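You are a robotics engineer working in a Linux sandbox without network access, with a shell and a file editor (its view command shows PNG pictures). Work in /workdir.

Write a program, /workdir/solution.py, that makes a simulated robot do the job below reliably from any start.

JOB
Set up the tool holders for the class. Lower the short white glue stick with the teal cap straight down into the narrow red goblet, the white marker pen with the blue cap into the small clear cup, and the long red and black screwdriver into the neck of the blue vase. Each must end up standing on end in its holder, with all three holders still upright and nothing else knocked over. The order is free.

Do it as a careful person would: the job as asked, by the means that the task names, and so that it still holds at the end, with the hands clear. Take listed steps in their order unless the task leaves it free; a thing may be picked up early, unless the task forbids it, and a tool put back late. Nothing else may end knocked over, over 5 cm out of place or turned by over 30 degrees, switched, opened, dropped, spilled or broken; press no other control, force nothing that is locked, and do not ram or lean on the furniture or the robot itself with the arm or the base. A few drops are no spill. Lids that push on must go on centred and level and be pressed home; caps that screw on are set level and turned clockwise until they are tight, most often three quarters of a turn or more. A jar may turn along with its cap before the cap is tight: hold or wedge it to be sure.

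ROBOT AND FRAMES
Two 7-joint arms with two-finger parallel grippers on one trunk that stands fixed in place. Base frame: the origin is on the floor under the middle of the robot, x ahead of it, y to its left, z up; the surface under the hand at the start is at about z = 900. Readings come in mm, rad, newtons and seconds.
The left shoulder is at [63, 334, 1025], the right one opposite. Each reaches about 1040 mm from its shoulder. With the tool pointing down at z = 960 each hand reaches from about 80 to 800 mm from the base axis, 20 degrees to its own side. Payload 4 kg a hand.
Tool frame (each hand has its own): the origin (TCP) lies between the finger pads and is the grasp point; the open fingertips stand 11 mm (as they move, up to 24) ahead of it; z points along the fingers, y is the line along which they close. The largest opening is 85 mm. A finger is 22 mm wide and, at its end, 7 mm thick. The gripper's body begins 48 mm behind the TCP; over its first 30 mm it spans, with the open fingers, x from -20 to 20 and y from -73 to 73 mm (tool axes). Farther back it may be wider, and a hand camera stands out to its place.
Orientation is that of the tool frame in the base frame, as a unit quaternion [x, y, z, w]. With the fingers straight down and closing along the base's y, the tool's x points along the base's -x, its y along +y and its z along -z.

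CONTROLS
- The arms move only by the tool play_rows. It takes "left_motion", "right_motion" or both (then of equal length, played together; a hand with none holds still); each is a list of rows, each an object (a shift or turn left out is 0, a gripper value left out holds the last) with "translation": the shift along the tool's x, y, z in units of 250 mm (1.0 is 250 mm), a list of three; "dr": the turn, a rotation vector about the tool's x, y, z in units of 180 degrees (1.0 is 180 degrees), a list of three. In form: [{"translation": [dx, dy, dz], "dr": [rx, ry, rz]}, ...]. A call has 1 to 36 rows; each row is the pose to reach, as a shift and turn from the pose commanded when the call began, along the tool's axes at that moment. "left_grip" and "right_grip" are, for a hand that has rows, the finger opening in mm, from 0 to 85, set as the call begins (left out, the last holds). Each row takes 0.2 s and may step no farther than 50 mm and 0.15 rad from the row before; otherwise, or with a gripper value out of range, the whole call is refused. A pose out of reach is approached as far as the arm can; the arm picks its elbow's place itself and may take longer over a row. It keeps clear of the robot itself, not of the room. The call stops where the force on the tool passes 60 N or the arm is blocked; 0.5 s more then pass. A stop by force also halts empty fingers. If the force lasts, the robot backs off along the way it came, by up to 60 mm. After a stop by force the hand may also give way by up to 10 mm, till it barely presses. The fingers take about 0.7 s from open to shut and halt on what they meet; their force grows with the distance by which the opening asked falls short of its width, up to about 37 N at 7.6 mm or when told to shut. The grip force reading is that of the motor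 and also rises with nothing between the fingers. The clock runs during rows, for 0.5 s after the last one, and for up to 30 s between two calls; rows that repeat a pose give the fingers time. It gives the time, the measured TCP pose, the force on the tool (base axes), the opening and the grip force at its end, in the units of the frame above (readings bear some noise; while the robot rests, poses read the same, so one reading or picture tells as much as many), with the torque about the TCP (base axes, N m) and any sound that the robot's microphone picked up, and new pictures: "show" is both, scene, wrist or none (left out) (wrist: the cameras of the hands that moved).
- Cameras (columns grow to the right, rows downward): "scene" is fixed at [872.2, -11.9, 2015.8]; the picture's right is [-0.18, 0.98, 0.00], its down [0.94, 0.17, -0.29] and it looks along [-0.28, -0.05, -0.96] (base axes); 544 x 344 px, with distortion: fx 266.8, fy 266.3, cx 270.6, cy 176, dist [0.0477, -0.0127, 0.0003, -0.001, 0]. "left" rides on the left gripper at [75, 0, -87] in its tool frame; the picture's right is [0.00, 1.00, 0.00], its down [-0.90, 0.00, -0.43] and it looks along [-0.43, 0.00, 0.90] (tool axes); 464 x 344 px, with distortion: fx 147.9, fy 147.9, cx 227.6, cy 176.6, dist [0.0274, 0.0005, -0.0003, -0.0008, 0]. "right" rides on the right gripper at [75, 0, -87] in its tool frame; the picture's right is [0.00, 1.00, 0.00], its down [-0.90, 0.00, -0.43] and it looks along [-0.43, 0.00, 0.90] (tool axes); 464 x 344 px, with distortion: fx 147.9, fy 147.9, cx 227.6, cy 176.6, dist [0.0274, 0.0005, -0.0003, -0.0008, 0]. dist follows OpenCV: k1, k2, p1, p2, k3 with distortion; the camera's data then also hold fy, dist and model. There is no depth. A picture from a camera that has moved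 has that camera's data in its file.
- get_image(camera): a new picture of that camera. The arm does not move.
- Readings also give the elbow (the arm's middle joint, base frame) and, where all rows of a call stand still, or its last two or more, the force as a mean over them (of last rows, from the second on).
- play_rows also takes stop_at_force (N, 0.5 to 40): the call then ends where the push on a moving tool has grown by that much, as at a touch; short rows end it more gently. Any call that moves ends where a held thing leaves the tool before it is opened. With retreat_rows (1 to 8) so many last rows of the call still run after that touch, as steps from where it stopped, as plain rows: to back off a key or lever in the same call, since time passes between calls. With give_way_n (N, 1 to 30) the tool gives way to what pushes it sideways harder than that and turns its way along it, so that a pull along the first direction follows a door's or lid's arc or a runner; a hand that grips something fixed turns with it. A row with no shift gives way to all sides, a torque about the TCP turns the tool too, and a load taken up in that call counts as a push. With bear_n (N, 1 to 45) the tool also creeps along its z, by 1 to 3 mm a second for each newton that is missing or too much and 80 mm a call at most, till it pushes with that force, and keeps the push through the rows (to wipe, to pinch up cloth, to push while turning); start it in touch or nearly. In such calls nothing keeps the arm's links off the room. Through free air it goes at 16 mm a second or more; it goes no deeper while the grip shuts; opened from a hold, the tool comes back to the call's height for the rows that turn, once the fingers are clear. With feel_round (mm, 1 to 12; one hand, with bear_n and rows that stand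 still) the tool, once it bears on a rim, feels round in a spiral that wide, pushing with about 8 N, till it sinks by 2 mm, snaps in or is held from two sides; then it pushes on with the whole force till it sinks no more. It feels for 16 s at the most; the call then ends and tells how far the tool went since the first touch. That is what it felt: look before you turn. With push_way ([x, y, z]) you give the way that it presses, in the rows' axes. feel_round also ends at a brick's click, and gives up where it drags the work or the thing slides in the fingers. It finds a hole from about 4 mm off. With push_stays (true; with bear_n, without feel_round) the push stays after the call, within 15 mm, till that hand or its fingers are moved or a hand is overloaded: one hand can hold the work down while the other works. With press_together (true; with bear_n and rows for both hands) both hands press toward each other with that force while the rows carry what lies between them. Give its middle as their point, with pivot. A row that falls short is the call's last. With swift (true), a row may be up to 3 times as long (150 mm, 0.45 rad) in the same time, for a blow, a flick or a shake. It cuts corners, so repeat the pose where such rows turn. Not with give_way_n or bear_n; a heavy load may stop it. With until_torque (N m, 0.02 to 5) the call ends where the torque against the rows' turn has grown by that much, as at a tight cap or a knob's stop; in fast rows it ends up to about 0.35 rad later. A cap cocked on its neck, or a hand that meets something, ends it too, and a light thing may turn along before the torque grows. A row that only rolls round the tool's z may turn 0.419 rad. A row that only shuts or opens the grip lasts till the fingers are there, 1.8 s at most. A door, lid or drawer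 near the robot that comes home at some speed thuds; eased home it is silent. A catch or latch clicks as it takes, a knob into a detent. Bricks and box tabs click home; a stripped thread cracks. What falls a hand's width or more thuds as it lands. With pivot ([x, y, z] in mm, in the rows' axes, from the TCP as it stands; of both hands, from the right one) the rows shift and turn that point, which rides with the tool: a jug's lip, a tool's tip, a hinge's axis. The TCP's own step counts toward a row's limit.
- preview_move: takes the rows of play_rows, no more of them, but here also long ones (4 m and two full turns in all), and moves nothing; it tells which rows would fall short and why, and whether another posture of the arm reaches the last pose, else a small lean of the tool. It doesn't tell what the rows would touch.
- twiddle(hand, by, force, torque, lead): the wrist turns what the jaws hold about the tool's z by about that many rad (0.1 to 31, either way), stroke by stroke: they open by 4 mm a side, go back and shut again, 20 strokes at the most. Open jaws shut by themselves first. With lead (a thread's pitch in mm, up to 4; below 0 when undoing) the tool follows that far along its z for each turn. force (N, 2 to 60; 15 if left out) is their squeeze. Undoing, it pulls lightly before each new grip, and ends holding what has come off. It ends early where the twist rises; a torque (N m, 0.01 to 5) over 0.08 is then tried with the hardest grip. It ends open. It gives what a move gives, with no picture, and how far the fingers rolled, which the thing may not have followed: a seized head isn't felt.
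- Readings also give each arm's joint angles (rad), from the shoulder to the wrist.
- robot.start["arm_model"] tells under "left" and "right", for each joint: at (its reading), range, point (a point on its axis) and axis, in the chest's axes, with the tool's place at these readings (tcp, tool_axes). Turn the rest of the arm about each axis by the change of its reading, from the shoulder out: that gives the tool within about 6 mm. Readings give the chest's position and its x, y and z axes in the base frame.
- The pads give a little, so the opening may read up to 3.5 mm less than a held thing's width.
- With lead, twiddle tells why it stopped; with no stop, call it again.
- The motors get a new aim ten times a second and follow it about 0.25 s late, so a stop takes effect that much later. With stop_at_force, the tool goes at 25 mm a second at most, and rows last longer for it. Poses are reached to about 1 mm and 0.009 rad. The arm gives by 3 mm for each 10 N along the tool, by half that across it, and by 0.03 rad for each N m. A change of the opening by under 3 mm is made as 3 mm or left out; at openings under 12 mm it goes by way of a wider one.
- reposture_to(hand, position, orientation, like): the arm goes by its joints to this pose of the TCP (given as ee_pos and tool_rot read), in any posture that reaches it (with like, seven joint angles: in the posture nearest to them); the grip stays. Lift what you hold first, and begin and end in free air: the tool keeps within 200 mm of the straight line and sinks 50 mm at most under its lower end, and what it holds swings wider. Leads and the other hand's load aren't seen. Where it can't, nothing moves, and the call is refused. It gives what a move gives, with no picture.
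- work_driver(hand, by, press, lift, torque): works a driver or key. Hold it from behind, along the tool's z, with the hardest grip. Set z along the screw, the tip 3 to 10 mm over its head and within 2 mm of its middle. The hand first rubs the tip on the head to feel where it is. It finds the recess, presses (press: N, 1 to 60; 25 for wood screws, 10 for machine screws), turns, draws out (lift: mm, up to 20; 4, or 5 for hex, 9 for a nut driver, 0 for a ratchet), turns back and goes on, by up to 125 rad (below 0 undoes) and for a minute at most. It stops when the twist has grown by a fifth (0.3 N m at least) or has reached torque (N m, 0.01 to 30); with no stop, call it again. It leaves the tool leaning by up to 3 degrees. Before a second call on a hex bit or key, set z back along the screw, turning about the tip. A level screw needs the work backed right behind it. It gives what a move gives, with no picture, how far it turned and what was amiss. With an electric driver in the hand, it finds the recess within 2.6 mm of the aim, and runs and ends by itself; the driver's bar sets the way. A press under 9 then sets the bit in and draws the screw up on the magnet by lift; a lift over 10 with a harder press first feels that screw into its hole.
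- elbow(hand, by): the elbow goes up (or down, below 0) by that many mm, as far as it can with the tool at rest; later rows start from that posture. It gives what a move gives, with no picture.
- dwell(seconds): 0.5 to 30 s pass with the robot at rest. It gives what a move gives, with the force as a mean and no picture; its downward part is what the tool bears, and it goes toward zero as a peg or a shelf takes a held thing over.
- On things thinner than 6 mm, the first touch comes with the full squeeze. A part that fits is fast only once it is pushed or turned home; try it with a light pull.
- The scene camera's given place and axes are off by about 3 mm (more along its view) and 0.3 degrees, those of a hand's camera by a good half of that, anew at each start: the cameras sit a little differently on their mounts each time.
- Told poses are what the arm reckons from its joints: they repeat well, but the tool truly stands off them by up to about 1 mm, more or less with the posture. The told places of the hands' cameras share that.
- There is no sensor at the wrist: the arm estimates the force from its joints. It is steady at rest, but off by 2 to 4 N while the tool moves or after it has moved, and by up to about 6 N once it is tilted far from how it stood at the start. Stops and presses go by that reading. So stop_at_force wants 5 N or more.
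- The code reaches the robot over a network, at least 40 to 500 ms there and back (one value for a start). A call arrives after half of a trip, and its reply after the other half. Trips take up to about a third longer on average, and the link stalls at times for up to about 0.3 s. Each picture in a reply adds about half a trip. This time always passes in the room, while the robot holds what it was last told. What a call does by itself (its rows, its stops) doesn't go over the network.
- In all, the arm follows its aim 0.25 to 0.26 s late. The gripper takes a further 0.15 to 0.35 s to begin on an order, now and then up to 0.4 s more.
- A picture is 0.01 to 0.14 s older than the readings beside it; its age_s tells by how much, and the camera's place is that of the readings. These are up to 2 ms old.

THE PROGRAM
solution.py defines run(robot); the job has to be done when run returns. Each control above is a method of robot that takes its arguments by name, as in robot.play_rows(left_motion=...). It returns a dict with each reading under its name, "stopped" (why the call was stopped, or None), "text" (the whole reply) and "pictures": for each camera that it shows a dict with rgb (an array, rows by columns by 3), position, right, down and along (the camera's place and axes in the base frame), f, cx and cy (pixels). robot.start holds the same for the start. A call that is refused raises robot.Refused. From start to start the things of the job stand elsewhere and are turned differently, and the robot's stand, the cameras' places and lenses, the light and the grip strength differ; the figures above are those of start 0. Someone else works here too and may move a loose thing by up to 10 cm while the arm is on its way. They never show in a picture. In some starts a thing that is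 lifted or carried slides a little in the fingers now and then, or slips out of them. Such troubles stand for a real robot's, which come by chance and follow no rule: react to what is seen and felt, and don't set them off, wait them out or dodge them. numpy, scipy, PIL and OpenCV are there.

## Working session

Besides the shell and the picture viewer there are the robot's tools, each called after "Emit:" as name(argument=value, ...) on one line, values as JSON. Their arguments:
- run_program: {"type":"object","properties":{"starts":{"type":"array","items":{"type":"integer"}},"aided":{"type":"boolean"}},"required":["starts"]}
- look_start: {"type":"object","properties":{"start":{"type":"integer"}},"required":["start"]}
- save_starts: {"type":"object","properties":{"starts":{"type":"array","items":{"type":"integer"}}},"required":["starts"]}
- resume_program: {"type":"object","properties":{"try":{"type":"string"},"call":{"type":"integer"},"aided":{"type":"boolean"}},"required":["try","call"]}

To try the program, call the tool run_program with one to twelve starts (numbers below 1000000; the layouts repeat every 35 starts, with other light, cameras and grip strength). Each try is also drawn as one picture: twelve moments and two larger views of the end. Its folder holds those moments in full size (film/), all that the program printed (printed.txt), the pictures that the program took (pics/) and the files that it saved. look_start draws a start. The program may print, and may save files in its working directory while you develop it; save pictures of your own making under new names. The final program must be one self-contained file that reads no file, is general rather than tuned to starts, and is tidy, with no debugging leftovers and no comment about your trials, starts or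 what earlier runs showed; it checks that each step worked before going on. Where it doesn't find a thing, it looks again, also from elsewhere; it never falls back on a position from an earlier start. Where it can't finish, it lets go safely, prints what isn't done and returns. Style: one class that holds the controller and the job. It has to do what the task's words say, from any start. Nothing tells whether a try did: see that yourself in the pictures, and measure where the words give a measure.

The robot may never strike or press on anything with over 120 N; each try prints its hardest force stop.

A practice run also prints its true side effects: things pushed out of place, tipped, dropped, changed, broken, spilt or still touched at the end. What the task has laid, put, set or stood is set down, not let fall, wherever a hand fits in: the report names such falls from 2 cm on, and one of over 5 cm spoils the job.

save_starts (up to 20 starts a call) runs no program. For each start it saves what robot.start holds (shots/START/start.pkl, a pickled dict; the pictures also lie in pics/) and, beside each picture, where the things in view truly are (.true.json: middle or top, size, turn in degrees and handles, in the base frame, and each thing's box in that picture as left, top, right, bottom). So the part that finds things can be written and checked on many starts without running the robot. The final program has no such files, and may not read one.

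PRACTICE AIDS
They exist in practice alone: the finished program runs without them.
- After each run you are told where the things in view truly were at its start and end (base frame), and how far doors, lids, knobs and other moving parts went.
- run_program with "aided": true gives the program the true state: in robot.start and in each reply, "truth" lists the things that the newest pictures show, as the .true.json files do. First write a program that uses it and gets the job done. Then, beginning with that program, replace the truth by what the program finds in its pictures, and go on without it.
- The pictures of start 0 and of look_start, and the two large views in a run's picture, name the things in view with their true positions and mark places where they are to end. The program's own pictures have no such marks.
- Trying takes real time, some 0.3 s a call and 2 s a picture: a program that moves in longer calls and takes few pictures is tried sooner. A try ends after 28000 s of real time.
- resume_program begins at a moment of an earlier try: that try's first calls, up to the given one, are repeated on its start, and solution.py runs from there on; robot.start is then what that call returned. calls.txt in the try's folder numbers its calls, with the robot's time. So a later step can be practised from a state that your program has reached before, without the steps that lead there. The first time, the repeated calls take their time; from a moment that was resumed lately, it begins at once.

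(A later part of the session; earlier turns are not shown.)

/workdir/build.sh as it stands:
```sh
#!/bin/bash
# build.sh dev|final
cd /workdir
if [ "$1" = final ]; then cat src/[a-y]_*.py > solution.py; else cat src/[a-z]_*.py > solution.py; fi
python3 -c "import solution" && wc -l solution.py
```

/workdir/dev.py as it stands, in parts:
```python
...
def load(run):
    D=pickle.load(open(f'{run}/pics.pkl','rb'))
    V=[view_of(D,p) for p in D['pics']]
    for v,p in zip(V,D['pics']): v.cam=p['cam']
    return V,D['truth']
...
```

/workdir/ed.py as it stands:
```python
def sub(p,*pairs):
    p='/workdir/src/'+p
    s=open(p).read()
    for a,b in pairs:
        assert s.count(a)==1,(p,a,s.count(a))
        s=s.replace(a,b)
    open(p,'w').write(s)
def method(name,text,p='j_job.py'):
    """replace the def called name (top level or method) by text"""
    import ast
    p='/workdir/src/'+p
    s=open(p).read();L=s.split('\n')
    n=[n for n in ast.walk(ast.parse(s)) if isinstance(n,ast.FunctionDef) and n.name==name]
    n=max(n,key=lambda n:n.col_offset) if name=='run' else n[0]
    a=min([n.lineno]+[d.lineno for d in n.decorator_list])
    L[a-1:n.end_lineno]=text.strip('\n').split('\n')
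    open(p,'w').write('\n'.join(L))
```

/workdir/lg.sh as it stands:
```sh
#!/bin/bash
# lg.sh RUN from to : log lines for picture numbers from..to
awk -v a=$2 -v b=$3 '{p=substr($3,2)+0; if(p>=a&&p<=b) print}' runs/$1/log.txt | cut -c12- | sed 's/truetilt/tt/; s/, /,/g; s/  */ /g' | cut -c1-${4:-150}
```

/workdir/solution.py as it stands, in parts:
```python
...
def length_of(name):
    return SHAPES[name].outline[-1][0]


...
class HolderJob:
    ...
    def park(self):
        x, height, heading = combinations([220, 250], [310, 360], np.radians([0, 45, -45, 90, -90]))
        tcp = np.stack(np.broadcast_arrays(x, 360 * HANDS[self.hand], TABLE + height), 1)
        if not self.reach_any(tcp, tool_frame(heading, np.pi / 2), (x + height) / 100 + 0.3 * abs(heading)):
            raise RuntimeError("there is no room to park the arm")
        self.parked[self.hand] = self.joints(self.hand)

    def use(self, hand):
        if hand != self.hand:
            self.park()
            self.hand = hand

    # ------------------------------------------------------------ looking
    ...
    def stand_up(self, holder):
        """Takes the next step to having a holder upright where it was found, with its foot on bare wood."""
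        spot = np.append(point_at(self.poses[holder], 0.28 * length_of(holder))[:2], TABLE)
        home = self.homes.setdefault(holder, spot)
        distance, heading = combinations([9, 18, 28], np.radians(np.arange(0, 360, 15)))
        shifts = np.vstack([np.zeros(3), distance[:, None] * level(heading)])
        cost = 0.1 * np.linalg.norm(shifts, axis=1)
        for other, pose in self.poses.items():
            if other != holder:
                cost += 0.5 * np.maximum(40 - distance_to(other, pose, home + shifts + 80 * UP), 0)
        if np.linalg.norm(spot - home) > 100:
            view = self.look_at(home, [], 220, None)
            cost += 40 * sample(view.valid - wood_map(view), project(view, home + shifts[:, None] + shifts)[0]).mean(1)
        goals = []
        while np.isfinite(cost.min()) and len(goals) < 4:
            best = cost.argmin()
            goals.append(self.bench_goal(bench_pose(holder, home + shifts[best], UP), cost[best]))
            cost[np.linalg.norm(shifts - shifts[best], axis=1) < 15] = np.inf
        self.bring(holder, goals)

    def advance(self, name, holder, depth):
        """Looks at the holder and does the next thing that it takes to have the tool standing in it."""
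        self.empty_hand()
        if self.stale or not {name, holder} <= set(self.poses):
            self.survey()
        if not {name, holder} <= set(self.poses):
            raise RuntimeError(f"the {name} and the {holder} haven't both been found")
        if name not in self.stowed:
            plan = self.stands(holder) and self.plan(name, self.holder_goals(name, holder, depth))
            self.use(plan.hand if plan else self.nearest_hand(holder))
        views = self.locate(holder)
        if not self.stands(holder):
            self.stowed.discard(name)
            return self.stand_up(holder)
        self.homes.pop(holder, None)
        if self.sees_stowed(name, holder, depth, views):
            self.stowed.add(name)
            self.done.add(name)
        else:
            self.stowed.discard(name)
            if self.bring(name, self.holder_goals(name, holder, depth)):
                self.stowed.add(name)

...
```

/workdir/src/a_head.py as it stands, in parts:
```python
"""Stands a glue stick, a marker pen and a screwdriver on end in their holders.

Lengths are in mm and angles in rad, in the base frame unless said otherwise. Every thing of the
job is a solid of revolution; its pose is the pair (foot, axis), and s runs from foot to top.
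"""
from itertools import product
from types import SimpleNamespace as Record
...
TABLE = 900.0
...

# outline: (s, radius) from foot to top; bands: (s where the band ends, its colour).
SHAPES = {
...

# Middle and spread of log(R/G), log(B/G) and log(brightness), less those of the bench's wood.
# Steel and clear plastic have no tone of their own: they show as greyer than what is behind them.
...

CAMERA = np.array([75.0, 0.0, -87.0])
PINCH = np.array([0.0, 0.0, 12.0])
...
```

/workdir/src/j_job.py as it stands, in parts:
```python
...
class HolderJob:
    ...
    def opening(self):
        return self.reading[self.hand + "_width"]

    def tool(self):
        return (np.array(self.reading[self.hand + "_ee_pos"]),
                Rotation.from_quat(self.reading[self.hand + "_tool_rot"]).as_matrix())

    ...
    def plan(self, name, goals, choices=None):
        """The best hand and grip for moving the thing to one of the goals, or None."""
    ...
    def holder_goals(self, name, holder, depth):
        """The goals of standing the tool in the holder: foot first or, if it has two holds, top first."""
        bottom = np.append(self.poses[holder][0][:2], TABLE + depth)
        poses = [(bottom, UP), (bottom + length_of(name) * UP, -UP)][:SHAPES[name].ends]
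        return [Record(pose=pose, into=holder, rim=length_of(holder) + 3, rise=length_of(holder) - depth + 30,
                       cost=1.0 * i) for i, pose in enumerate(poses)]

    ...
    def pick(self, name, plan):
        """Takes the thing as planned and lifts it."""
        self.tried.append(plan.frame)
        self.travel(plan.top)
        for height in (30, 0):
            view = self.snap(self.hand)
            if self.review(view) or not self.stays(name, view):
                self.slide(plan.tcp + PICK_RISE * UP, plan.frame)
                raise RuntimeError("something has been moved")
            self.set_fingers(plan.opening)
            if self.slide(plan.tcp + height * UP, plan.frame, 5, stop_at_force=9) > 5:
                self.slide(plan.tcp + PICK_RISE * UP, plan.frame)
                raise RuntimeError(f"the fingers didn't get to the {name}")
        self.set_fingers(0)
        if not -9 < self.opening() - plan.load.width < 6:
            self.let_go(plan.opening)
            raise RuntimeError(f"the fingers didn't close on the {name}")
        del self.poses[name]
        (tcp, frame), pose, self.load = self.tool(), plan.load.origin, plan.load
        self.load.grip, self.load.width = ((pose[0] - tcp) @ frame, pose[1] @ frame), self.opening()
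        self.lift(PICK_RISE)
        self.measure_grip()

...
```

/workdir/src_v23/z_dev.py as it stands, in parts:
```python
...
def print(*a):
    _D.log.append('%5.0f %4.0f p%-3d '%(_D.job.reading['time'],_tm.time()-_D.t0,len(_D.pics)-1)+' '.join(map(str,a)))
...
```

View /workdir/view/a.png

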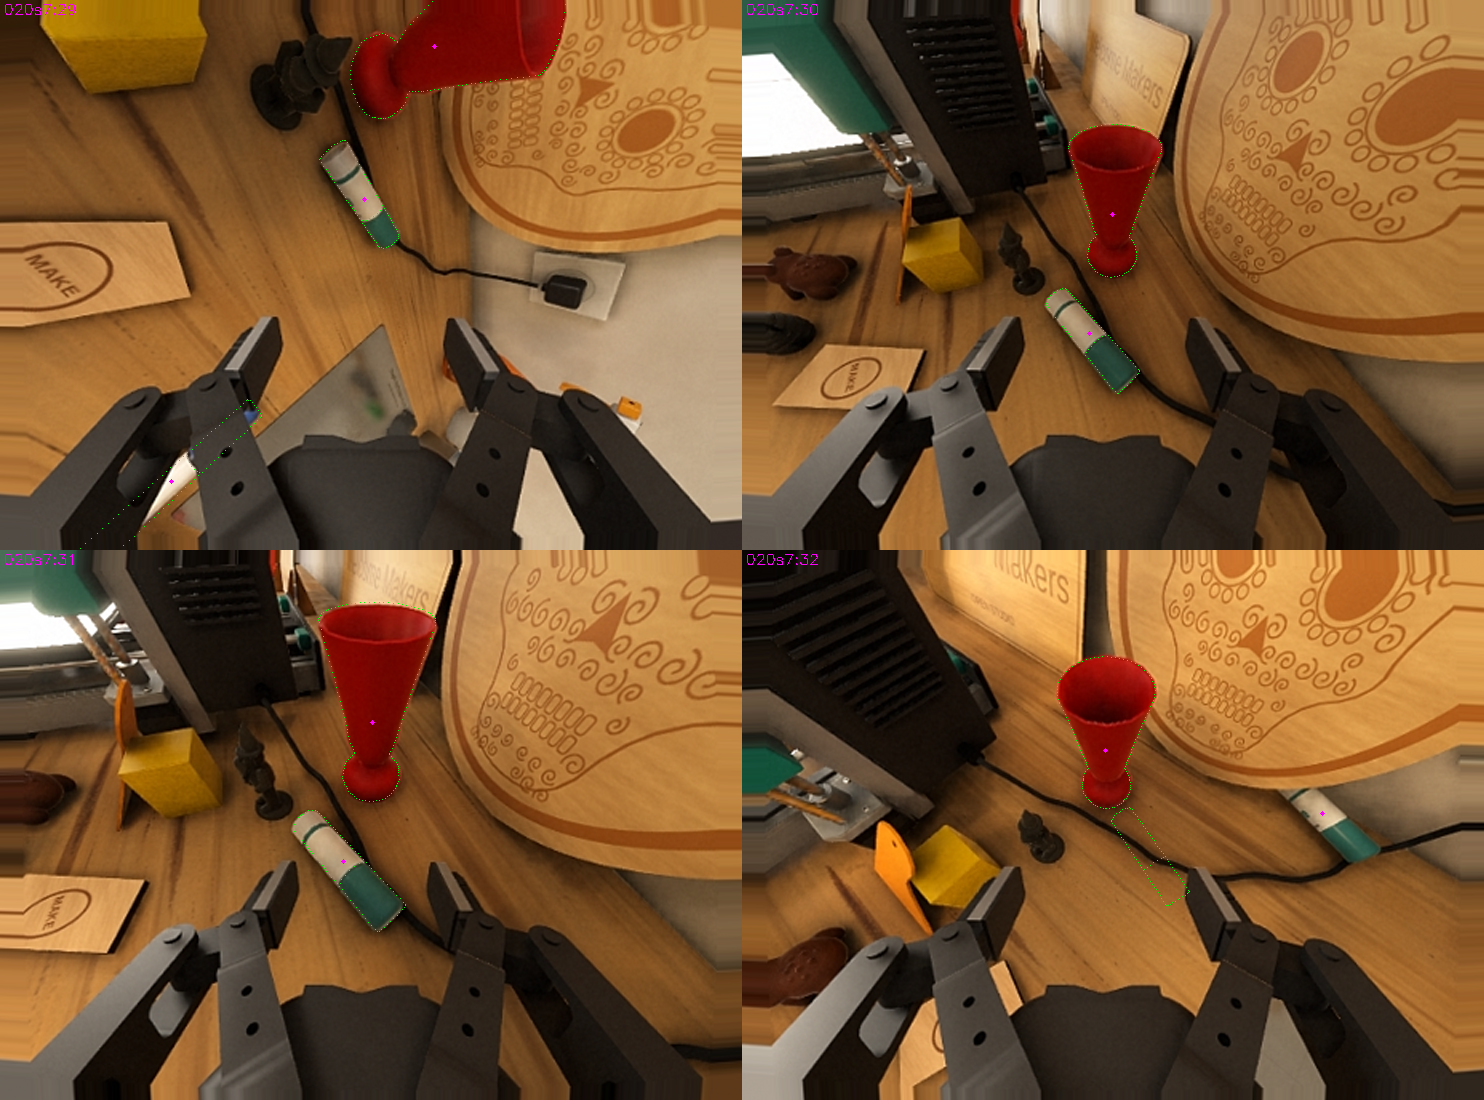

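```bash
cd /workdir && for d in runs/01[2-9]_* runs/02*; do [ -f $d/log.txt ] || continue; python3 - "$d" <<'E'
import sys,re
d=sys.argv[1];L=open(d+'/log.txt').read().split('\n');out=[];plan='';g=''
n=0
for l in L:
    m=re.search(r' plan (\w+).* (left|right) hold (\d+) h\S+ (p\S+)',l)
    if m: plan=m[1][:4]+m[3]+m[4]
    m=re.search(r'  grip (\S+) (\S+)',l)
    if m and float(m[1])>5: g=m[1]+'/'+m[2];n+=1;ph='lift'
    if ' carry ' in l: ph='carry'
    m=re.search(r'held (\S+) .* moved (\S+) w (\S+)',l)
    if m and float(m[2])>7: out.append(f'[{plan} {g} {ph} slid {m[2]}]')
    m=re.search(r'!! (\w+) (stopped in row \d+)?.*left the tool.* (\S+)$',l)
    if m: out.append(f'[{plan} {g} {ph} LEFT {(m[2] or "")[11:]} w{m[3]}]')
print(d[5:],n,' '.join(out))
E
done
```

```text
012_start16 0 
012_start18 0 
012_start2 0 
012_start26 0 
012_start3 0 
013_start16 8 [gobl60p20 45.6/42.7 lift LEFT row 5 w35.6] [gobl60p20 45.6/42.7 lift slid 28.6] [gobl60p63 47.5/43.1 carry slid 13.1] [scre163p40 33.5/42.0 lift LEFT row 6 w14.9] [scre163p40 33.5/42.0 lift slid 36.6] [scre162p40 34.0/42.3 carry LEFT  w0.0] [scre158p67 29.7/43.0 lift slid 17.2] [scre169p39 30.0/42.4 lift slid 15.8] [scre169p39 30.0/42.4 carry slid 10.5]
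015_start16 7 [glue89p30 24.8/42.8 lift LEFT row 7 w0.0] [glue48p58 24.3/42.4 lift slid 9.3] [scre160p40 33.5/43.3 carry slid 7.6] [scre160p40 33.5/43.3 carry slid 9.4] [scre160p40 33.5/43.3 carry slid 7.3] [scre160p40 33.5/43.3 carry slid 22.0]
016_start12 3 [scre160p90 33.7/38.7 lift slid 7.5]
016_start18 6 [mark28p50 16.8/35.5 lift LEFT row 7 w0.0] [scre160p50 33.6/35.5 lift slid 8.0] [scre160p50 33.6/35.5 carry slid 53.1] [scre160p50 33.6/35.5 carry slid 15.5] [scre160p50 33.6/35.5 carry slid 36.7]
016_start24 3 [scre160p50 33.5/36.9 lift slid 81.5] [scre160p50 33.5/36.9 carry slid 8.7]
016_start26 11 [gobl60p43 43.2/41.0 lift LEFT row 7 w30.5] [gobl110p52 62.9/40.6 lift LEFT row 6 w23.5] [glue89p30 24.7/40.4 carry slid 9.5] [glue89p30 24.7/40.4 carry LEFT  w0.0] [glue89p30 24.5/40.7 carry slid 8.1] [scre160p40 33.6/39.7 lift LEFT row 6 w22.3] [scre160p40 33.6/40.4 lift LEFT row 5 w13.7] [scre160p40 33.6/41.3 carry slid 7.1]
016_start3 4 [mark28p60 16.8/22.9 lift LEFT row 5 w0.0] [scre160p40 33.6/22.4 lift slid 14.3]
016_start9 3 [scre160p54 32.0/33.6 carry slid 8.2]
018_start10 3 
018_start11 3 
018_start13 3 [mark106p90 20.0/40.7 carry slid 14.2]
018_start14 3 
018_start24 4 [scre162p43 33.5/36.8 lift LEFT row 6 w0.0]
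018_start4 3 
018_start5 3 
018_start6 3 
018_start7 4 [glue89p30 24.9/25.7 lift LEFT row 7 w0.0] [mark106p90 17.6/25.4 lift LEFT row 7 w0.0]
018_start8 3 
019_start0 3 
019_start15 5 [mark28p70 16.8/28.7 lift LEFT row 7 w0.0]
019_start17 4 [mark28p60 16.7/22.8 carry LEFT  w0.0]
019_start19 3 [mark106p90 20.0/25.1 lift slid 7.7]
019_start20 3 
019_start21 3 
019_start22 3 
019_start23 3 
019_start25 3 [scre162p42 34.5/28.9 carry slid 46.7]
019_start7 4 
020_start7 5 [ 27.5/25.9 lift LEFT row 7 w0.0] [mark28p50 16.7/25.3 carry slid 12.4] [scre162p42 34.3/25.5 carry slid 13.7]
```

```bash
cd /workdir && export OMP_NUM_THREADS=1; ls runs | tr '\n' ' '; echo; python3 - <<'E'
import pickle,glob,numpy as np
for r in sorted(glob.glob('runs/01[3-7]_*')):
    s=int(r.split('start')[1])
    if s%35 not in (16,18,26): continue
    try: D=pickle.load(open(r+'/pics.pkl','rb'))
    except Exception as e: print(r,e);continue
    a=D['truth'].get('faceted goblet');b=D['pics'][-1]['T'].get('faceted goblet')
    p=[p['poses']['goblet'] for p in D['pics'] if 'goblet' in p['poses']]
    print(r,'\n ',a,'\n ',b,'\n  est start',np.round(p[min(27,len(p)-1)][0]),np.round(p[min(27,len(p)-1)][1],2),'end',np.round(p[-1][0]))
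E
tail -3 runs/018_start7/calls.txt; grep -h " plan marker" runs/01[6-9]*/log.txt -A3 | grep -B3 "  grip" | grep " plan marker" | awk '{print $8}' | sort | uniq -c
```

```text
003_start9 004_start0 005_start0 005_start12 005_start18 005_start9 006_start100 006_start103 006_start71 006_start73 006_start80 006_start84 006_start86 006_start87 006_start96 006_start97 007_start1 008_start1 009_start1 009_start2 009_start3 010_start3 011_start1 011_start2 011_start3 012_start16 012_start18 012_start2 012_start26 012_start3 013_start16 014_start3 015_start16 016_start12 016_start18 016_start24 016_start26 016_start3 016_start9 017_start3 018_start10 018_start11 018_start13 018_start14 018_start24 018_start4 018_start5 018_start6 018_start7 018_start8 019_start0 019_start15 019_start17 019_start19 019_start20 019_start21 019_start22 019_start23 019_start25 019_start7 020_start7 
runs/013_start16 
  {'name': 'faceted goblet', 'centre': [922.0, 160.0, 961.0], 'size': [66.0, 63.0, 122.0], 'yaw': 33.0, 'tilt': 180, 'foot_top_z': [900.0, 1022.0]} 
  {'name': 'faceted goblet', 'centre': [897.0, 131.0, 961.0], 'size': [66.0, 63.0, 122.0], 'yaw': 20.0, 'tilt': 0, 'foot_top_z': [900.0, 1022.0]} 
  est start [ 921.  161. 1023.] [ 0.  0. -1.] end [896. 131. 900.]
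runs/015_start16 
  {'name': 'faceted goblet', 'centre': [922.0, 160.0, 961.0], 'size': [66.0, 63.0, 122.0], 'yaw': 33.0, 'tilt': 180, 'foot_top_z': [900.0, 1022.0]} 
  {'name': 'faceted goblet', 'centre': [922.0, 160.0, 961.0], 'size': [66.0, 63.0, 122.0], 'yaw': -17.0, 'tilt': 0, 'foot_top_z': [900.0, 1022.0]} 
  est start [ 922.  159. 1022.] [ 0. -0. -1.] end [921. 160. 900.]
runs/016_start18 
  {'name': 'faceted goblet', 'centre': [693.0, 22.0, 928.0], 'size': [66.0, 63.0, 122.0], 'yaw': 68.0, 'tilt': 87, 'foot_top_z': [894.0, 963.0]} 
  {'name': 'faceted goblet', 'centre': [665.0, 63.0, 961.0], 'size': [66.0, 63.0, 122.0], 'yaw': 30.0, 'tilt': 0, 'foot_top_z': [900.0, 1022.0]} 
  est start [636.  44. 926.] [ 0.93 -0.37  0.04] end [664.  64. 900.]
runs/016_start26 
  {'name': 'faceted goblet', 'centre': [918.0, -27.0, 929.0], 'size': [66.0, 63.0, 122.0], 'yaw': 66.0, 'tilt': 87, 'foot_top_z': [886.0, 971.0]} 
  {'name': 'faceted goblet', 'centre': [883.0, -30.0, 964.0], 'size': [66.0, 63.0, 122.0], 'yaw': -25.0, 'tilt': 7, 'foot_top_z': [898.0, 1029.0]} 
  est start [857. -19. 926.] [ 0.99 -0.15  0.04] end [888. -28. 900.]
908 1593.5 s reposture_to
909 1595.0 s reposture_to
910 1595.3 s get_image
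     13 106
     18 28
      1 67
```

```bash
cd /workdir && ./build.sh dev && python3 - <<'E'
s=open('solution.py').read()
s=s.replace('0.28 * length_of(holder)','0.0 * length_of(holder)')
s=s.replace('''        self.homes.pop(holder, None)
''','''        self.park()
        raise SystemError('experiment ends')
''')
open('solution.py','w').write(s)
E
```

```text
1555 solution.py
```

Emit:
run_program(starts=[61,53], aided=true)

```text
start 61: the program ran to its end; ended at 337 s after 178 calls; force stops 0; side effects: goblet was pushed out of place; picture: runs/021_start61/film.png
truly, at the start (base frame, mm): marker pen middle [540.0, 69.0, 909.0], turned -79.0 degrees; rinsing cup middle [435.0, -18.0, 943.0], turned 11.0 degrees; glue stick middle [789.0, -26.0, 948.0], turned 155.0 degrees; faceted goblet middle [918.0, -26.0, 929.0], turned 67.0 degrees; cross screwdriver middle [403.0, -167.0, 915.0], turned -15.0 degrees; fluted vase middle [340.0, -447.0, 977.0], turned -143.0 degrees; gnome figurine middle [572.0, -155.0, 937.0], turned -105.0 degrees; small toad figurine middle [547.0, 206.0, 909.0], turned 26.0 degrees; cracked printed ball middle [538.0, 245.0, 917.0], turned 109.0 degrees; large printer power switch middle [470.0, 317.0, 926.0], slid to 0.0 (shut 0.0, open 9.0); owl figurine middle [568.0, -101.0, 930.0], turned -80.0 degrees; penguin figurine middle [569.0, -211.0, 927.0], turned -70.0 degrees; cracked beehive figurine middle [610.0, 150.0, 922.0], turned 52.0 degrees; fox figurine middle [567.0, -271.0, 925.0], turned -100.0 degrees; toad figurine middle [614.0, 217.0, 920.0], turned -105.0 degrees; large printer heat button middle [432.0, 381.0, 924.0], slid to -0.0 (shut 0.0, open 2.0)
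truly, at the end (base frame, mm): marker pen middle [540.0, 69.0, 909.0], turned -79.0 degrees; rinsing cup middle [435.0, -18.0, 943.0], turned 11.0 degrees; glue stick middle [789.0, -26.0, 948.0], turned 155.0 degrees; faceted goblet middle [858.0, -18.0, 961.0], turned -1.0 degrees; cross screwdriver middle [403.0, -167.0, 915.0], turned -15.0 degrees; fluted vase middle [340.0, -447.0, 977.0], turned -143.0 degrees; large printer heat button middle [432.0, 381.0, 924.0], slid to -0.0 (shut 0.0, open 2.0); large printer power switch middle [470.0, 317.0, 926.0], slid to 0.0 (shut 0.0, open 9.0); model dial middle [440.0, 526.0, 936.0], turned to 0.0 degrees (shut -45.0, open 45.0); gold build plate middle [574.0, 443.0, 982.0], turned -90.0 degrees; print bed middle [575.0, 443.0, 975.0], slid to 0.0 (shut 0.0, open 210.0); cracked printed ball middle [538.0, 245.0, 917.0], turned 109.0 degrees
truly, parts that move: large printer power switch slides from 0 (shut) to 9 (open) mm: 0 at the start, 0 to 0 on the way, 0 at the end; large printer heat button slides from 0 (shut) to 2 (open) mm: -0 at the start, -0 to -0 on the way, -0 at the end; model dial turns from -45 (shut) to 45 (open) degrees: 0 at the start, 0 to 0 on the way, 0 at the end; print bed slides from 0 (shut) to 210 (open) mm: 0 at the start, 0 to 0 on the way, 0 at the end; print button slides from 0 (shut) to 2 (open) mm: -0 at the start, -0 to -0 on the way, -0 at the end; small spray bottle trigger turns from 0 (shut) to 20 (open) degrees: -0 at the start, -0 to -0 on the way, -0 at the end
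  336  396 p47  CRASH Traceback (most recent call last):
  File "solution.py", line 1551, in run
    try: j.ru

start 53: the program ran to its end; ended at 219 s after 138 calls; force stops 0; side effects: goblet was pushed out of place; picture: runs/021_start53/film.png
truly, at the start (base frame, mm): marker pen middle [493.0, 31.0, 909.0], turned 98.0 degrees; rinsing cup middle [653.0, -17.0, 943.0], turned 157.0 degrees; glue stick middle [845.0, 45.0, 948.0], turned -102.0 degrees; faceted goblet middle [693.0, 22.0, 928.0], turned 68.0 degrees; cross screwdriver middle [423.0, -137.0, 915.0], turned -14.0 degrees; fluted vase middle [490.0, -283.0, 977.0], turned -143.0 degrees; large printer power switch middle [520.0, 317.0, 926.0], slid to 0.0 (shut 0.0, open 9.0); cracked printed ball middle [588.0, 245.0, 917.0], turned 109.0 degrees; gnome figurine middle [622.0, -155.0, 937.0], turned -105.0 degrees; small toad figurine middle [597.0, 206.0, 909.0], turned 26.0 degrees; owl figurine middle [618.0, -101.0, 930.0], turned -80.0 degrees; penguin figurine middle [619.0, -211.0, 927.0], turned -70.0 degrees; fox figurine middle [617.0, -271.0, 925.0], turned -100.0 degrees
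truly, at the end (base frame, mm): marker pen middle [493.0, 31.0, 909.0], turned 98.0 degrees; rinsing cup middle [655.0, -21.0, 943.0], turned 154.0 degrees; glue stick middle [845.0, 45.0, 948.0], turned -102.0 degrees; faceted goblet middle [621.0, 49.0, 961.0], turned 48.0 degrees; cross screwdriver middle [423.0, -137.0, 915.0], turned -14.0 degrees; fluted vase middle [490.0, -283.0, 977.0], turned -143.0 degrees; large printer heat button middle [482.0, 381.0, 924.0], slid to -0.0 (shut 0.0, open 2.0); large printer power switch middle [520.0, 317.0, 926.0], slid to 0.0 (shut 0.0, open 9.0); model dial middle [490.0, 526.0, 936.0], turned to 0.0 degrees (shut -45.0, open 45.0)
truly, parts that move: large printer power switch slides from 0 (shut) to 9 (open) mm: 0 at the start, 0 to 0 on the way, 0 at the end; model dial turns from -45 (shut) to 45 (open) degrees: 0 at the start, 0 to 0 on the way, 0 at the end; print bed slides from 0 (shut) to 210 (open) mm: 0 at the start, 0 to 0 on the way, 0 at the end; large printer heat button slides from 0 (shut) to 2 (open) mm: -0 at the start, -0 to -0 on the way, -0 at the end; print button slides from 0 (shut) to 2 (open) mm: -0 at the start, -0 to -0 on the way, -0 at the end
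  136  165 p29  Setback: there is no way to take the goblet and bring it to its place
  219  253 p41  CRASH Traceback (most recent call last):
  File "solution.py", line 1551, in run
    try: j.ru
```

```bash
cd /workdir && sed -i 's/0.0 \* length_of(holder)/0.5 * length_of(holder)/' solution.py; ./lg.sh 021_start53 26 41 170 | grep -v "stays.*True"
```

```text
p26 spot goblet True 1 0.85/1.0 at [692,23,929] tilt 87 ERR [-0.8,0.9,1.0] tt 87
p27 spot goblet True 2 0.72/2.0 at [693,22,928] tilt 87 ERR [0.4,0.0,0.3] tt 87
p27 plan goblet None
p28 spot goblet True 1 0.64/1.0 at [693,21,929] tilt 87 ERR [0.1,-0.8,1.1] tt 87
p29 spot goblet True 2 0.72/2.0 at [694,22,929] tilt 87 ERR [0.6,-0.0,0.7] tt 87
p29 plan goblet None
p29 Setback: there is no way to take the goblet and bring it to its place
p30 spot goblet True 1 0.67/1.0 at [693,21,929] tilt 87 ERR [0.2,-1.0,1.0] tt 87
p31 spot goblet True 2 0.73/2.0 at [694,22,928] tilt 87 ERR [0.5,-0.3,0.3] tt 87
p31 plan goblet right hold 110 h63 p66 x0.0 bench [619,49,900] cost 14.1
p32 spot goblet True 1 0.75/1.0 at [694,22,929] tilt 87 ERR [0.6,0.4,0.9] tt 87
p33 spot goblet True 2 0.67/2.0 at [693,22,929] tilt 87 ERR [0.3,0.2,1.0] tt 87
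p33 plan goblet right hold 110 h63 p66 x0.0 bench [619,49,900] cost 13.9
p35 grip 64.1 39.9
p36 held 0.50/0.46 at [694,23,998] tilt 87 ERR [0.1,-0.4,1.8] tt 86 moved 1.5 w 62.8
p36 carry [[681,-40,1163],[645,-37,1205],[617,-13,1196],[608,54,1079]] dq 1.3
p37 held 0.61/0.52 at [620,48,1033] tilt 0 ERR [-0.6,0.5,0.2] tt 2 moved 3.1 w 61.6
p39 held 0.63/0.53 at [620,48,1015] tilt 1 ERR [-1.1,0.2,0.7] tt 2 moved 0.8 w 61.6
p39 advanced glue stick False
p39 plan glue stick right hold 89 h48 p40 x-0.8 goblet [620,50,941] cost 5.3
p40 spot goblet True 1 0.89/1.0 at [621,49,962] tilt 0 ERR [0.3,0.4,0.7] tt 0
p41 spot goblet True 2 0.83/2.0 at [622,49,961] tilt 0 ERR [1.3,-0.0,0.2] tt 0
p41 CRASH Traceback (most recent call last):
p41 end
```

Emit:
run_program(starts=[61], aided=true)

```text
start 61: the program ran to its end; ended at 710 s after 346 calls; force stops 0; side effects: goblet was pushed out of place; squeegee was pushed out of place; picture: runs/022_start61/film.png
truly, at the start (base frame, mm): marker pen middle [540.0, 69.0, 909.0], turned -79.0 degrees; rinsing cup middle [435.0, -18.0, 943.0], turned 11.0 degrees; glue stick middle [789.0, -26.0, 948.0], turned 155.0 degrees; faceted goblet middle [918.0, -26.0, 929.0], turned 67.0 degrees; cross screwdriver middle [403.0, -167.0, 915.0], turned -15.0 degrees; fluted vase middle [340.0, -447.0, 977.0], turned -143.0 degrees; gnome figurine middle [572.0, -155.0, 937.0], turned -105.0 degrees; small toad figurine middle [547.0, 206.0, 909.0], turned 26.0 degrees; cracked printed ball middle [538.0, 245.0, 917.0], turned 109.0 degrees; large printer power switch middle [470.0, 317.0, 926.0], slid to 0.0 (shut 0.0, open 9.0); owl figurine middle [568.0, -101.0, 930.0], turned -80.0 degrees; penguin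 figurine middle [569.0, -211.0, 927.0], turned -70.0 degrees; cracked beehive figurine middle [610.0, 150.0, 922.0], turned 52.0 degrees; fox figurine middle [567.0, -271.0, 925.0], turned -100.0 degrees; toad figurine middle [614.0, 217.0, 920.0], turned -105.0 degrees; large printer heat button middle [432.0, 381.0, 924.0], slid to -0.0 (shut 0.0, open 2.0)
truly, at the end (base frame, mm): marker pen middle [540.0, 69.0, 909.0], turned -79.0 degrees; rinsing cup middle [435.0, -18.0, 943.0], turned 11.0 degrees; glue stick middle [789.0, -26.0, 948.0], turned 155.0 degrees; faceted goblet middle [893.0, -40.0, 961.0], turned -114.0 degrees; cross screwdriver middle [403.0, -167.0, 915.0], turned -15.0 degrees; fluted vase middle [340.0, -447.0, 977.0], turned -143.0 degrees; model dial middle [440.0, 526.0, 936.0], turned to 0.0 degrees (shut -45.0, open 45.0); gold build plate middle [574.0, 443.0, 982.0], turned -90.0 degrees; print bed middle [575.0, 443.0, 975.0], slid to 0.0 (shut 0.0, open 210.0); cracked printed ball middle [538.0, 245.0, 917.0], turned 109.0 degrees
truly, parts that move: large printer power switch slides from 0 (shut) to 9 (open) mm: 0 at the start, 0 to 0 on the way, 0 at the end; large printer heat button slides from 0 (shut) to 2 (open) mm: -0 at the start, -0 to -0 on the way, -0 at the end; model dial turns from -45 (shut) to 45 (open) degrees: 0 at the start, 0 to 0 on the way, 0 at the end; print bed slides from 0 (shut) to 210 (open) mm: 0 at the start, 0 to 0 on the way, 0 at the end; print button slides from 0 (shut) to 2 (open) mm: -0 at the start, -0 to -0 on the way, -0 at the end; small spray bottle trigger turns from 0 (shut) to 20 (open) degrees: -0 at the start, -0 to -0 on the way, -0 at the end; print head slides from -110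 (shut) to 115 (open) mm: 0 at the start, 0 to 0 on the way, 0 at the end
  205  240 p30  Setback: the goblet slipped out of the fingers
  285  340 p36  Setback: the fingers didn't close on the goblet
  446  528 p54  Setback: the goblet slipped out of the fingers
  530  633 p61  Setback: the goblet slipped out of the fingers
  710  848 p85  CRASH Traceback (most recent call last):
  File "solution.py", line 1551, in run
    try: j.ru
```

```bash
cd /workdir && ./build.sh dev; ./lg.sh 022_start61 27 85 170 | grep -v "stays.*True\|spot goblet True 1" | cut -c1-175
```

```text
1555 solution.py
p28 spot goblet True 2 0.83/2.0 at [916,-26,929] tilt 87 ERR [-1.7,0.4,-0.4] tt 87
p28 plan goblet None
p28 plan goblet right hold 85 h16 p42 x0.6 bench [645,89,926] cost 17.4
p30 grip 54.8 44.3
p30 !! play_rows stopped in row 7 (right hand): the held thing left the tool; the comma [] [0.9,0.7,1.2] 26.8
p30 grip 0.0 24.4
p30 slide [932,-32,1079] off [-1.7,-1.0,-0.9] rot 0.008 F [0.8,2.0,0.0] q [0.34,1.2,0.01,0.02,0.04,1.07,-0.64]
p30 Setback: the goblet slipped out of the fingers
p31 stays goblet False 0.08/1.0 at [915,-29,929] tilt 87 ERR [-7.4,-43.4,0.0] tt 87 moved 10.3
p32 spot goblet True 2 0.80/2.0 at [922,15,928] tilt 87 ERR [0.0,0.9,-0.9] tt 87
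p32 plan goblet None
p34 spot goblet True 2 0.80/2.0 at [922,15,928] tilt 87 ERR [0.3,0.5,-1.3] tt 87
p34 plan goblet None
p34 plan goblet left hold 32 h-25 p42 x0.6 bench [645,89,926] cost 17.0
p36 grip 50.8 44.2
p36 Setback: the fingers didn't close on the goblet
p38 spot goblet True 2 0.75/2.0 at [923,13,928] tilt 87 ERR [-0.1,-2.2,-1.4] tt 87
p38 plan goblet None
p40 spot goblet True 2 0.72/1.9 at [921,11,929] tilt 87 ERR [-1.8,-3.5,-0.2] tt 87
p40 plan goblet None
p40 plan goblet left hold 32 h-25 p42 x0.6 bench [645,89,926] cost 18.2
p42 grip 50.5 44.4
p43 held 0.55/0.88 at [922,12,1000] tilt 87 ERR [-0.4,-1.3,0.8] tt 87 moved 1.5 w 50.5
p43 carry [[808,36,1092],[735,55,1092],[661,74,1008]] dq 1.0
p44 held 0.70/0.88 at [688,46,995] tilt 89 ERR [-0.9,-1.1,1.1] tt 91 moved 5.5 w 50.5
p46 held 0.73/0.88 at [688,46,983] tilt 88 ERR [-0.5,-1.4,0.4] tt 90 moved 0.8 w 50.5
p46 advanced glue stick False
p48 spot goblet True 2 0.82/2.0 at [683,40,930] tilt 87 ERR [0.2,-2.5,-1.3] tt 89
p49 plan goblet right hold 60 h61 p65 x-0.1 bench [896,-46,900] cost 11.3
p51 spot goblet True 2 0.79/2.0 at [682,44,930] tilt 87 ERR [-1.0,1.6,-0.8] tt 89
p51 plan goblet right hold 60 h62 p65 x-0.1 bench [896,-46,900] cost 10.2
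p53 grip 44.0 44.2
p54 held 0.62/0.60 at [682,42,1000] tilt 87 ERR [-0.7,0.3,-0.9] tt 89 moved 1.2 w 44.0
p54 carry [[743,70,1138],[791,64,1175],[832,45,1179],[868,13,1150],[888,-54,1032]] dq 2.0
p54 !! reposture_to stopped (right hand): the held thing left the tool; the commanded pose [] [0.5,3.3,-0.3] 0.0
p54 grip 0.0 33.7
p54 Setback: the goblet slipped out of the fingers
p55 stays goblet False 0.03/1.0 at [738,61,929] tilt 87 ERR [-52.2,-98.4,0.0] tt 86 moved 4.2
p55 spot goblet False 1 0.03/1.0 0.61/1.0 0.38/1.0 0.31/1.0 at [735,61,929] tilt 87 ERR [-54.8,-98.0,0.0] tt 86
p56 spot goblet True 2 0.65/2.0 at [789,159,929] tilt 87 ERR [-1.2,0.3,0.4] tt 86
p57 plan goblet None
p59 spot goblet True 2 0.56/2.0 0.56/2.0 0.34/2.0 0.21/2.0 at [789,159,930] tilt 87 ERR [-0.9,0.4,0.5] tt 86
p59 plan goblet None
p59 plan goblet right hold 10 h61 p46 x0.7 bench [688,-15,926] cost 21.7
p61 grip 50.8 44.8
p61 !! play_rows stopped in row 6 (right hand): the held thing left the tool; the comma [] [0.8,1.8,-0.3] 38.0
p61 grip 0.0 34.7
p61 Setback: the goblet slipped out of the fingers
p63 spot goblet True 2 0.66/2.0 at [792,160,929] tilt 87 ERR [-1.0,1.1,0.4] tt 86
p64 plan goblet None
p66 spot goblet True 2 0.67/2.0 at [792,160,929] tilt 87 ERR [-1.1,0.9,0.3] tt 86
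p66 plan goblet None
p66 plan goblet right hold 10 h45 p50 x-0.5 bench [688,-15,926] cost 21.9
p68 grip 52.0 44.2
p69 held 0.50/0.69 at [792,161,997] tilt 85 ERR [0.3,0.5,-1.7] tt 86 moved 4.9 w 52.0
p69 carry [[731,46,1100],[685,-12,1012]] dq 0.3
p70 held 0.46/0.68 at [688,46,999] tilt 87 ERR [-0.5,1.1,-1.6] tt 89 moved 0.7 w 52.0
p72 held 0.46/0.69 at [688,46,982] tilt 88 ERR [-0.5,1.1,-1.9] tt 90 moved 0.6 w 52.0
p72 slide [685,-12,943] off [0.2,0.0,2.4] rot 0.012 F [0.9,0.8,3.7] q [0.28,0.78,-0.0,1.16,-0.56,0.92,-1.53]
p72 advanced glue stick False
p74 spot goblet True 2 0.78/2.0 at [694,46,930] tilt 87 ERR [-0.5,-0.5,-0.8] tt 84
p75 plan goblet right hold 60 h-19 p65 x-0.1 bench [892,-40,900] cost 11.4
p77 spot goblet True 2 0.79/2.0 at [694,48,930] tilt 87 ERR [-1.1,0.8,-1.0] tt 84
p77 plan goblet right hold 60 h-19 p65 x-0.1 bench [892,-40,900] cost 11.3
p79 grip 46.5 44.4
p80 held 0.65/0.66 at [693,48,1001] tilt 86 ERR [-0.4,0.5,-0.3] tt 85 moved 2.8 w 46.5
p80 carry [[765,77,1049],[819,63,1061],[864,28,1061],[887,-49,1033]] dq 1.4
p81 held 0.69/0.64 at [891,-40,1031] tilt 1 ERR [-1.4,-0.2,-0.3] tt 1 moved 1.4 w 46.5
p83 held 0.69/0.66 at [892,-40,1015] tilt 1 ERR [-1.5,0.1,0.0] tt 1 moved 0.6 w 46.5
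p83 advanced glue stick False
p83 plan glue stick right hold 89 h-24 p30 x-0.9 goblet [892,-40,941] cost 5.2
p85 spot goblet True 2 0.82/1.9 at [891,-39,960] tilt 0 ERR [-1.7,1.0,-1.0] tt 0
p85 CRASH Traceback (most recent call last):
p85 end
```

```bash
cd /workdir && export OMP_NUM_THREADS=1 && cat > /tmp/e.py <<'E'
from ed import *
s=open('/workdir/src/a_head.py').read()
a=s.index('# outline: (s, radius)');b=s.index('# Middle and spread')
s=s[:a]+'''# outline: (s, radius) from foot to top.       bands: (s where the band ends, its colour).
# key: the s whose colour is looked for first.  chance: the score that a wrong fit tends to reach.
# holds, makeshift_holds: the s at which it is gripped by choice, and if need be.
# rests: how it may be found on the bench.      lying_slope: how its axis rises when it lies.
# ends: 1 if it goes into its holder foot first, 2 if either end may go first.
SHAPES = {
    "glue stick": Record(
        outline=[(0, 12.1), (96, 12.1)],
        bands=[(59, "white"), (96, "teal")], key=82, chance=0.35,
        holds=(89, 48), makeshift_holds=(7, 25, 70), rests=("standing", "lying"), lying_slope=0, ends=1),
    "marker": Record(
        outline=[(0, 6.8), (8, 8.5), (134, 8.9)],
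        bands=[(8, "blue"), (86, "white"), (134, "blue")], key=110, chance=0.3,
        holds=(106, 28, 67), makeshift_holds=(10, 124), rests=("lying",), lying_slope=0, ends=2),
    "screwdriver": Record(
        outline=[(0, 1), (6, 2.9), (99, 2.9), (99.5, 5), (103, 10), (109, 12.7), (121, 11.8), (139, 15),
                 (159, 16.2), (190, 16.1), (199, 13.3), (204, 5.5)],
        bands=[(99.2, "steel"), (126.3, "coral"), (187.5, "black"), (204, "coral")], key=112, chance=0.3,
        holds=(162,), makeshift_holds=(115, 190), rests=("lying",), lying_slope=0.055, ends=1),
    "goblet": Record(
        outline=[(0, 24), (8, 26.5), (18, 24.7), (32, 13.5), (48, 18.3), (95, 26.3), (122, 31.8)],
        bands=[(122, "red")], key=45, chance=0.35,
        holds=(32, 60, 85, 110), makeshift_holds=(10,), rests=("standing", "inverted", "lying"), lying_slope=0.045),
    "cup": Record(
        outline=[(0, 26.5), (85, 36.3)],
        bands=[(85, "clear")], key=8, chance=0.35,
        holds=(), makeshift_holds=(), rests=("standing",), lying_slope=0.1),
    "vase": Record(
        outline=[(0, 29), (15, 39.5), (30, 46), (45, 48.2), (60, 43.8), (80, 31.4), (100, 18.3), (120, 12.5),
                 (135, 13.8), (153, 19)],
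        bands=[(153, "navy")], key=100, chance=0.2,
        holds=(118,), makeshift_holds=(), rests=("standing", "lying"), lying_slope=-0.26),
}

'''+s[b:]
a=s.index('CAMERA = ')
s=s[:a]+'''CAMERA = np.array([75.0, 0.0, -87.0])       # the hand camera, in the tool frame
PINCH = np.array([0.0, 0.0, 12.0])          # where a held thing's axis passes the pads, in the tool frame
SLANTS = np.radians(np.arange(0, 360, 10))  # angles between a held thing's axis and the fingers
SLID = "left the tool"                      # the robot's words for a load that has slid or fallen
MOST_SURVEYS = 3                            # for one tool in one round
MOST_ATTEMPTS = 10                          # likewise
MOST_FALL = 15                              # where a rim keeps the fingers from going all the way down
CARRYING = 1.2                              # the cost of each rad that a joint turns with a load
LEAST_GAP = 10                              # between the arm and all that it mustn't touch
PICK_RISE = 70                              # how far the hand comes straight down and goes straight up
SPARE_OPENING = 22                          # how much wider than a thing the fingers come down on it
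RELEASE = 14                                # how much wider than a thing they open to leave it

# The map of the bench: the size of a cell, the place of the first one and their number.
CELL = 7.0
MAP_CORNER = np.array([-250, -1200, TABLE])
MAP_SIZE = (215, 343, 85)
'''
s=s.replace('''in their holders.

Lengths''','''in their holders.

The hand cameras survey the bench, find the things and map what else stands there. Then each tool
is measured, taken, measured again in the fingers, lowered straight into its holder and looked at.

Lengths''')
open('/workdir/src/a_head.py','w').write(s)
sub('j_job.py',('foot first or, if it has two holds, top first','foot first or, if either end may go first, top first'),
('''        if not -9 < self.opening() - plan.load.width < 6:
''','''        widest = 2 * max(radius for _, radius in SHAPES[name].outline)
        if not plan.load.width - 9 < self.opening() < widest + 6:
'''))
E
PYTHONPATH=. python3 /tmp/e.py && ./build.sh final && awk 'length>120{print FILENAME":"FNR": "length}' solution.py; python3 -m pyflakes solution.py 2>&1 | head; ./build.sh dev; rm -rf src_v24; cp -r src src_v24
```

```text
1503 solution.py
solution.py:221: 121
solution.py:945: 121
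solution.py:1292: 121
python3.13: No module named pyflakes
1571 solution.py
```

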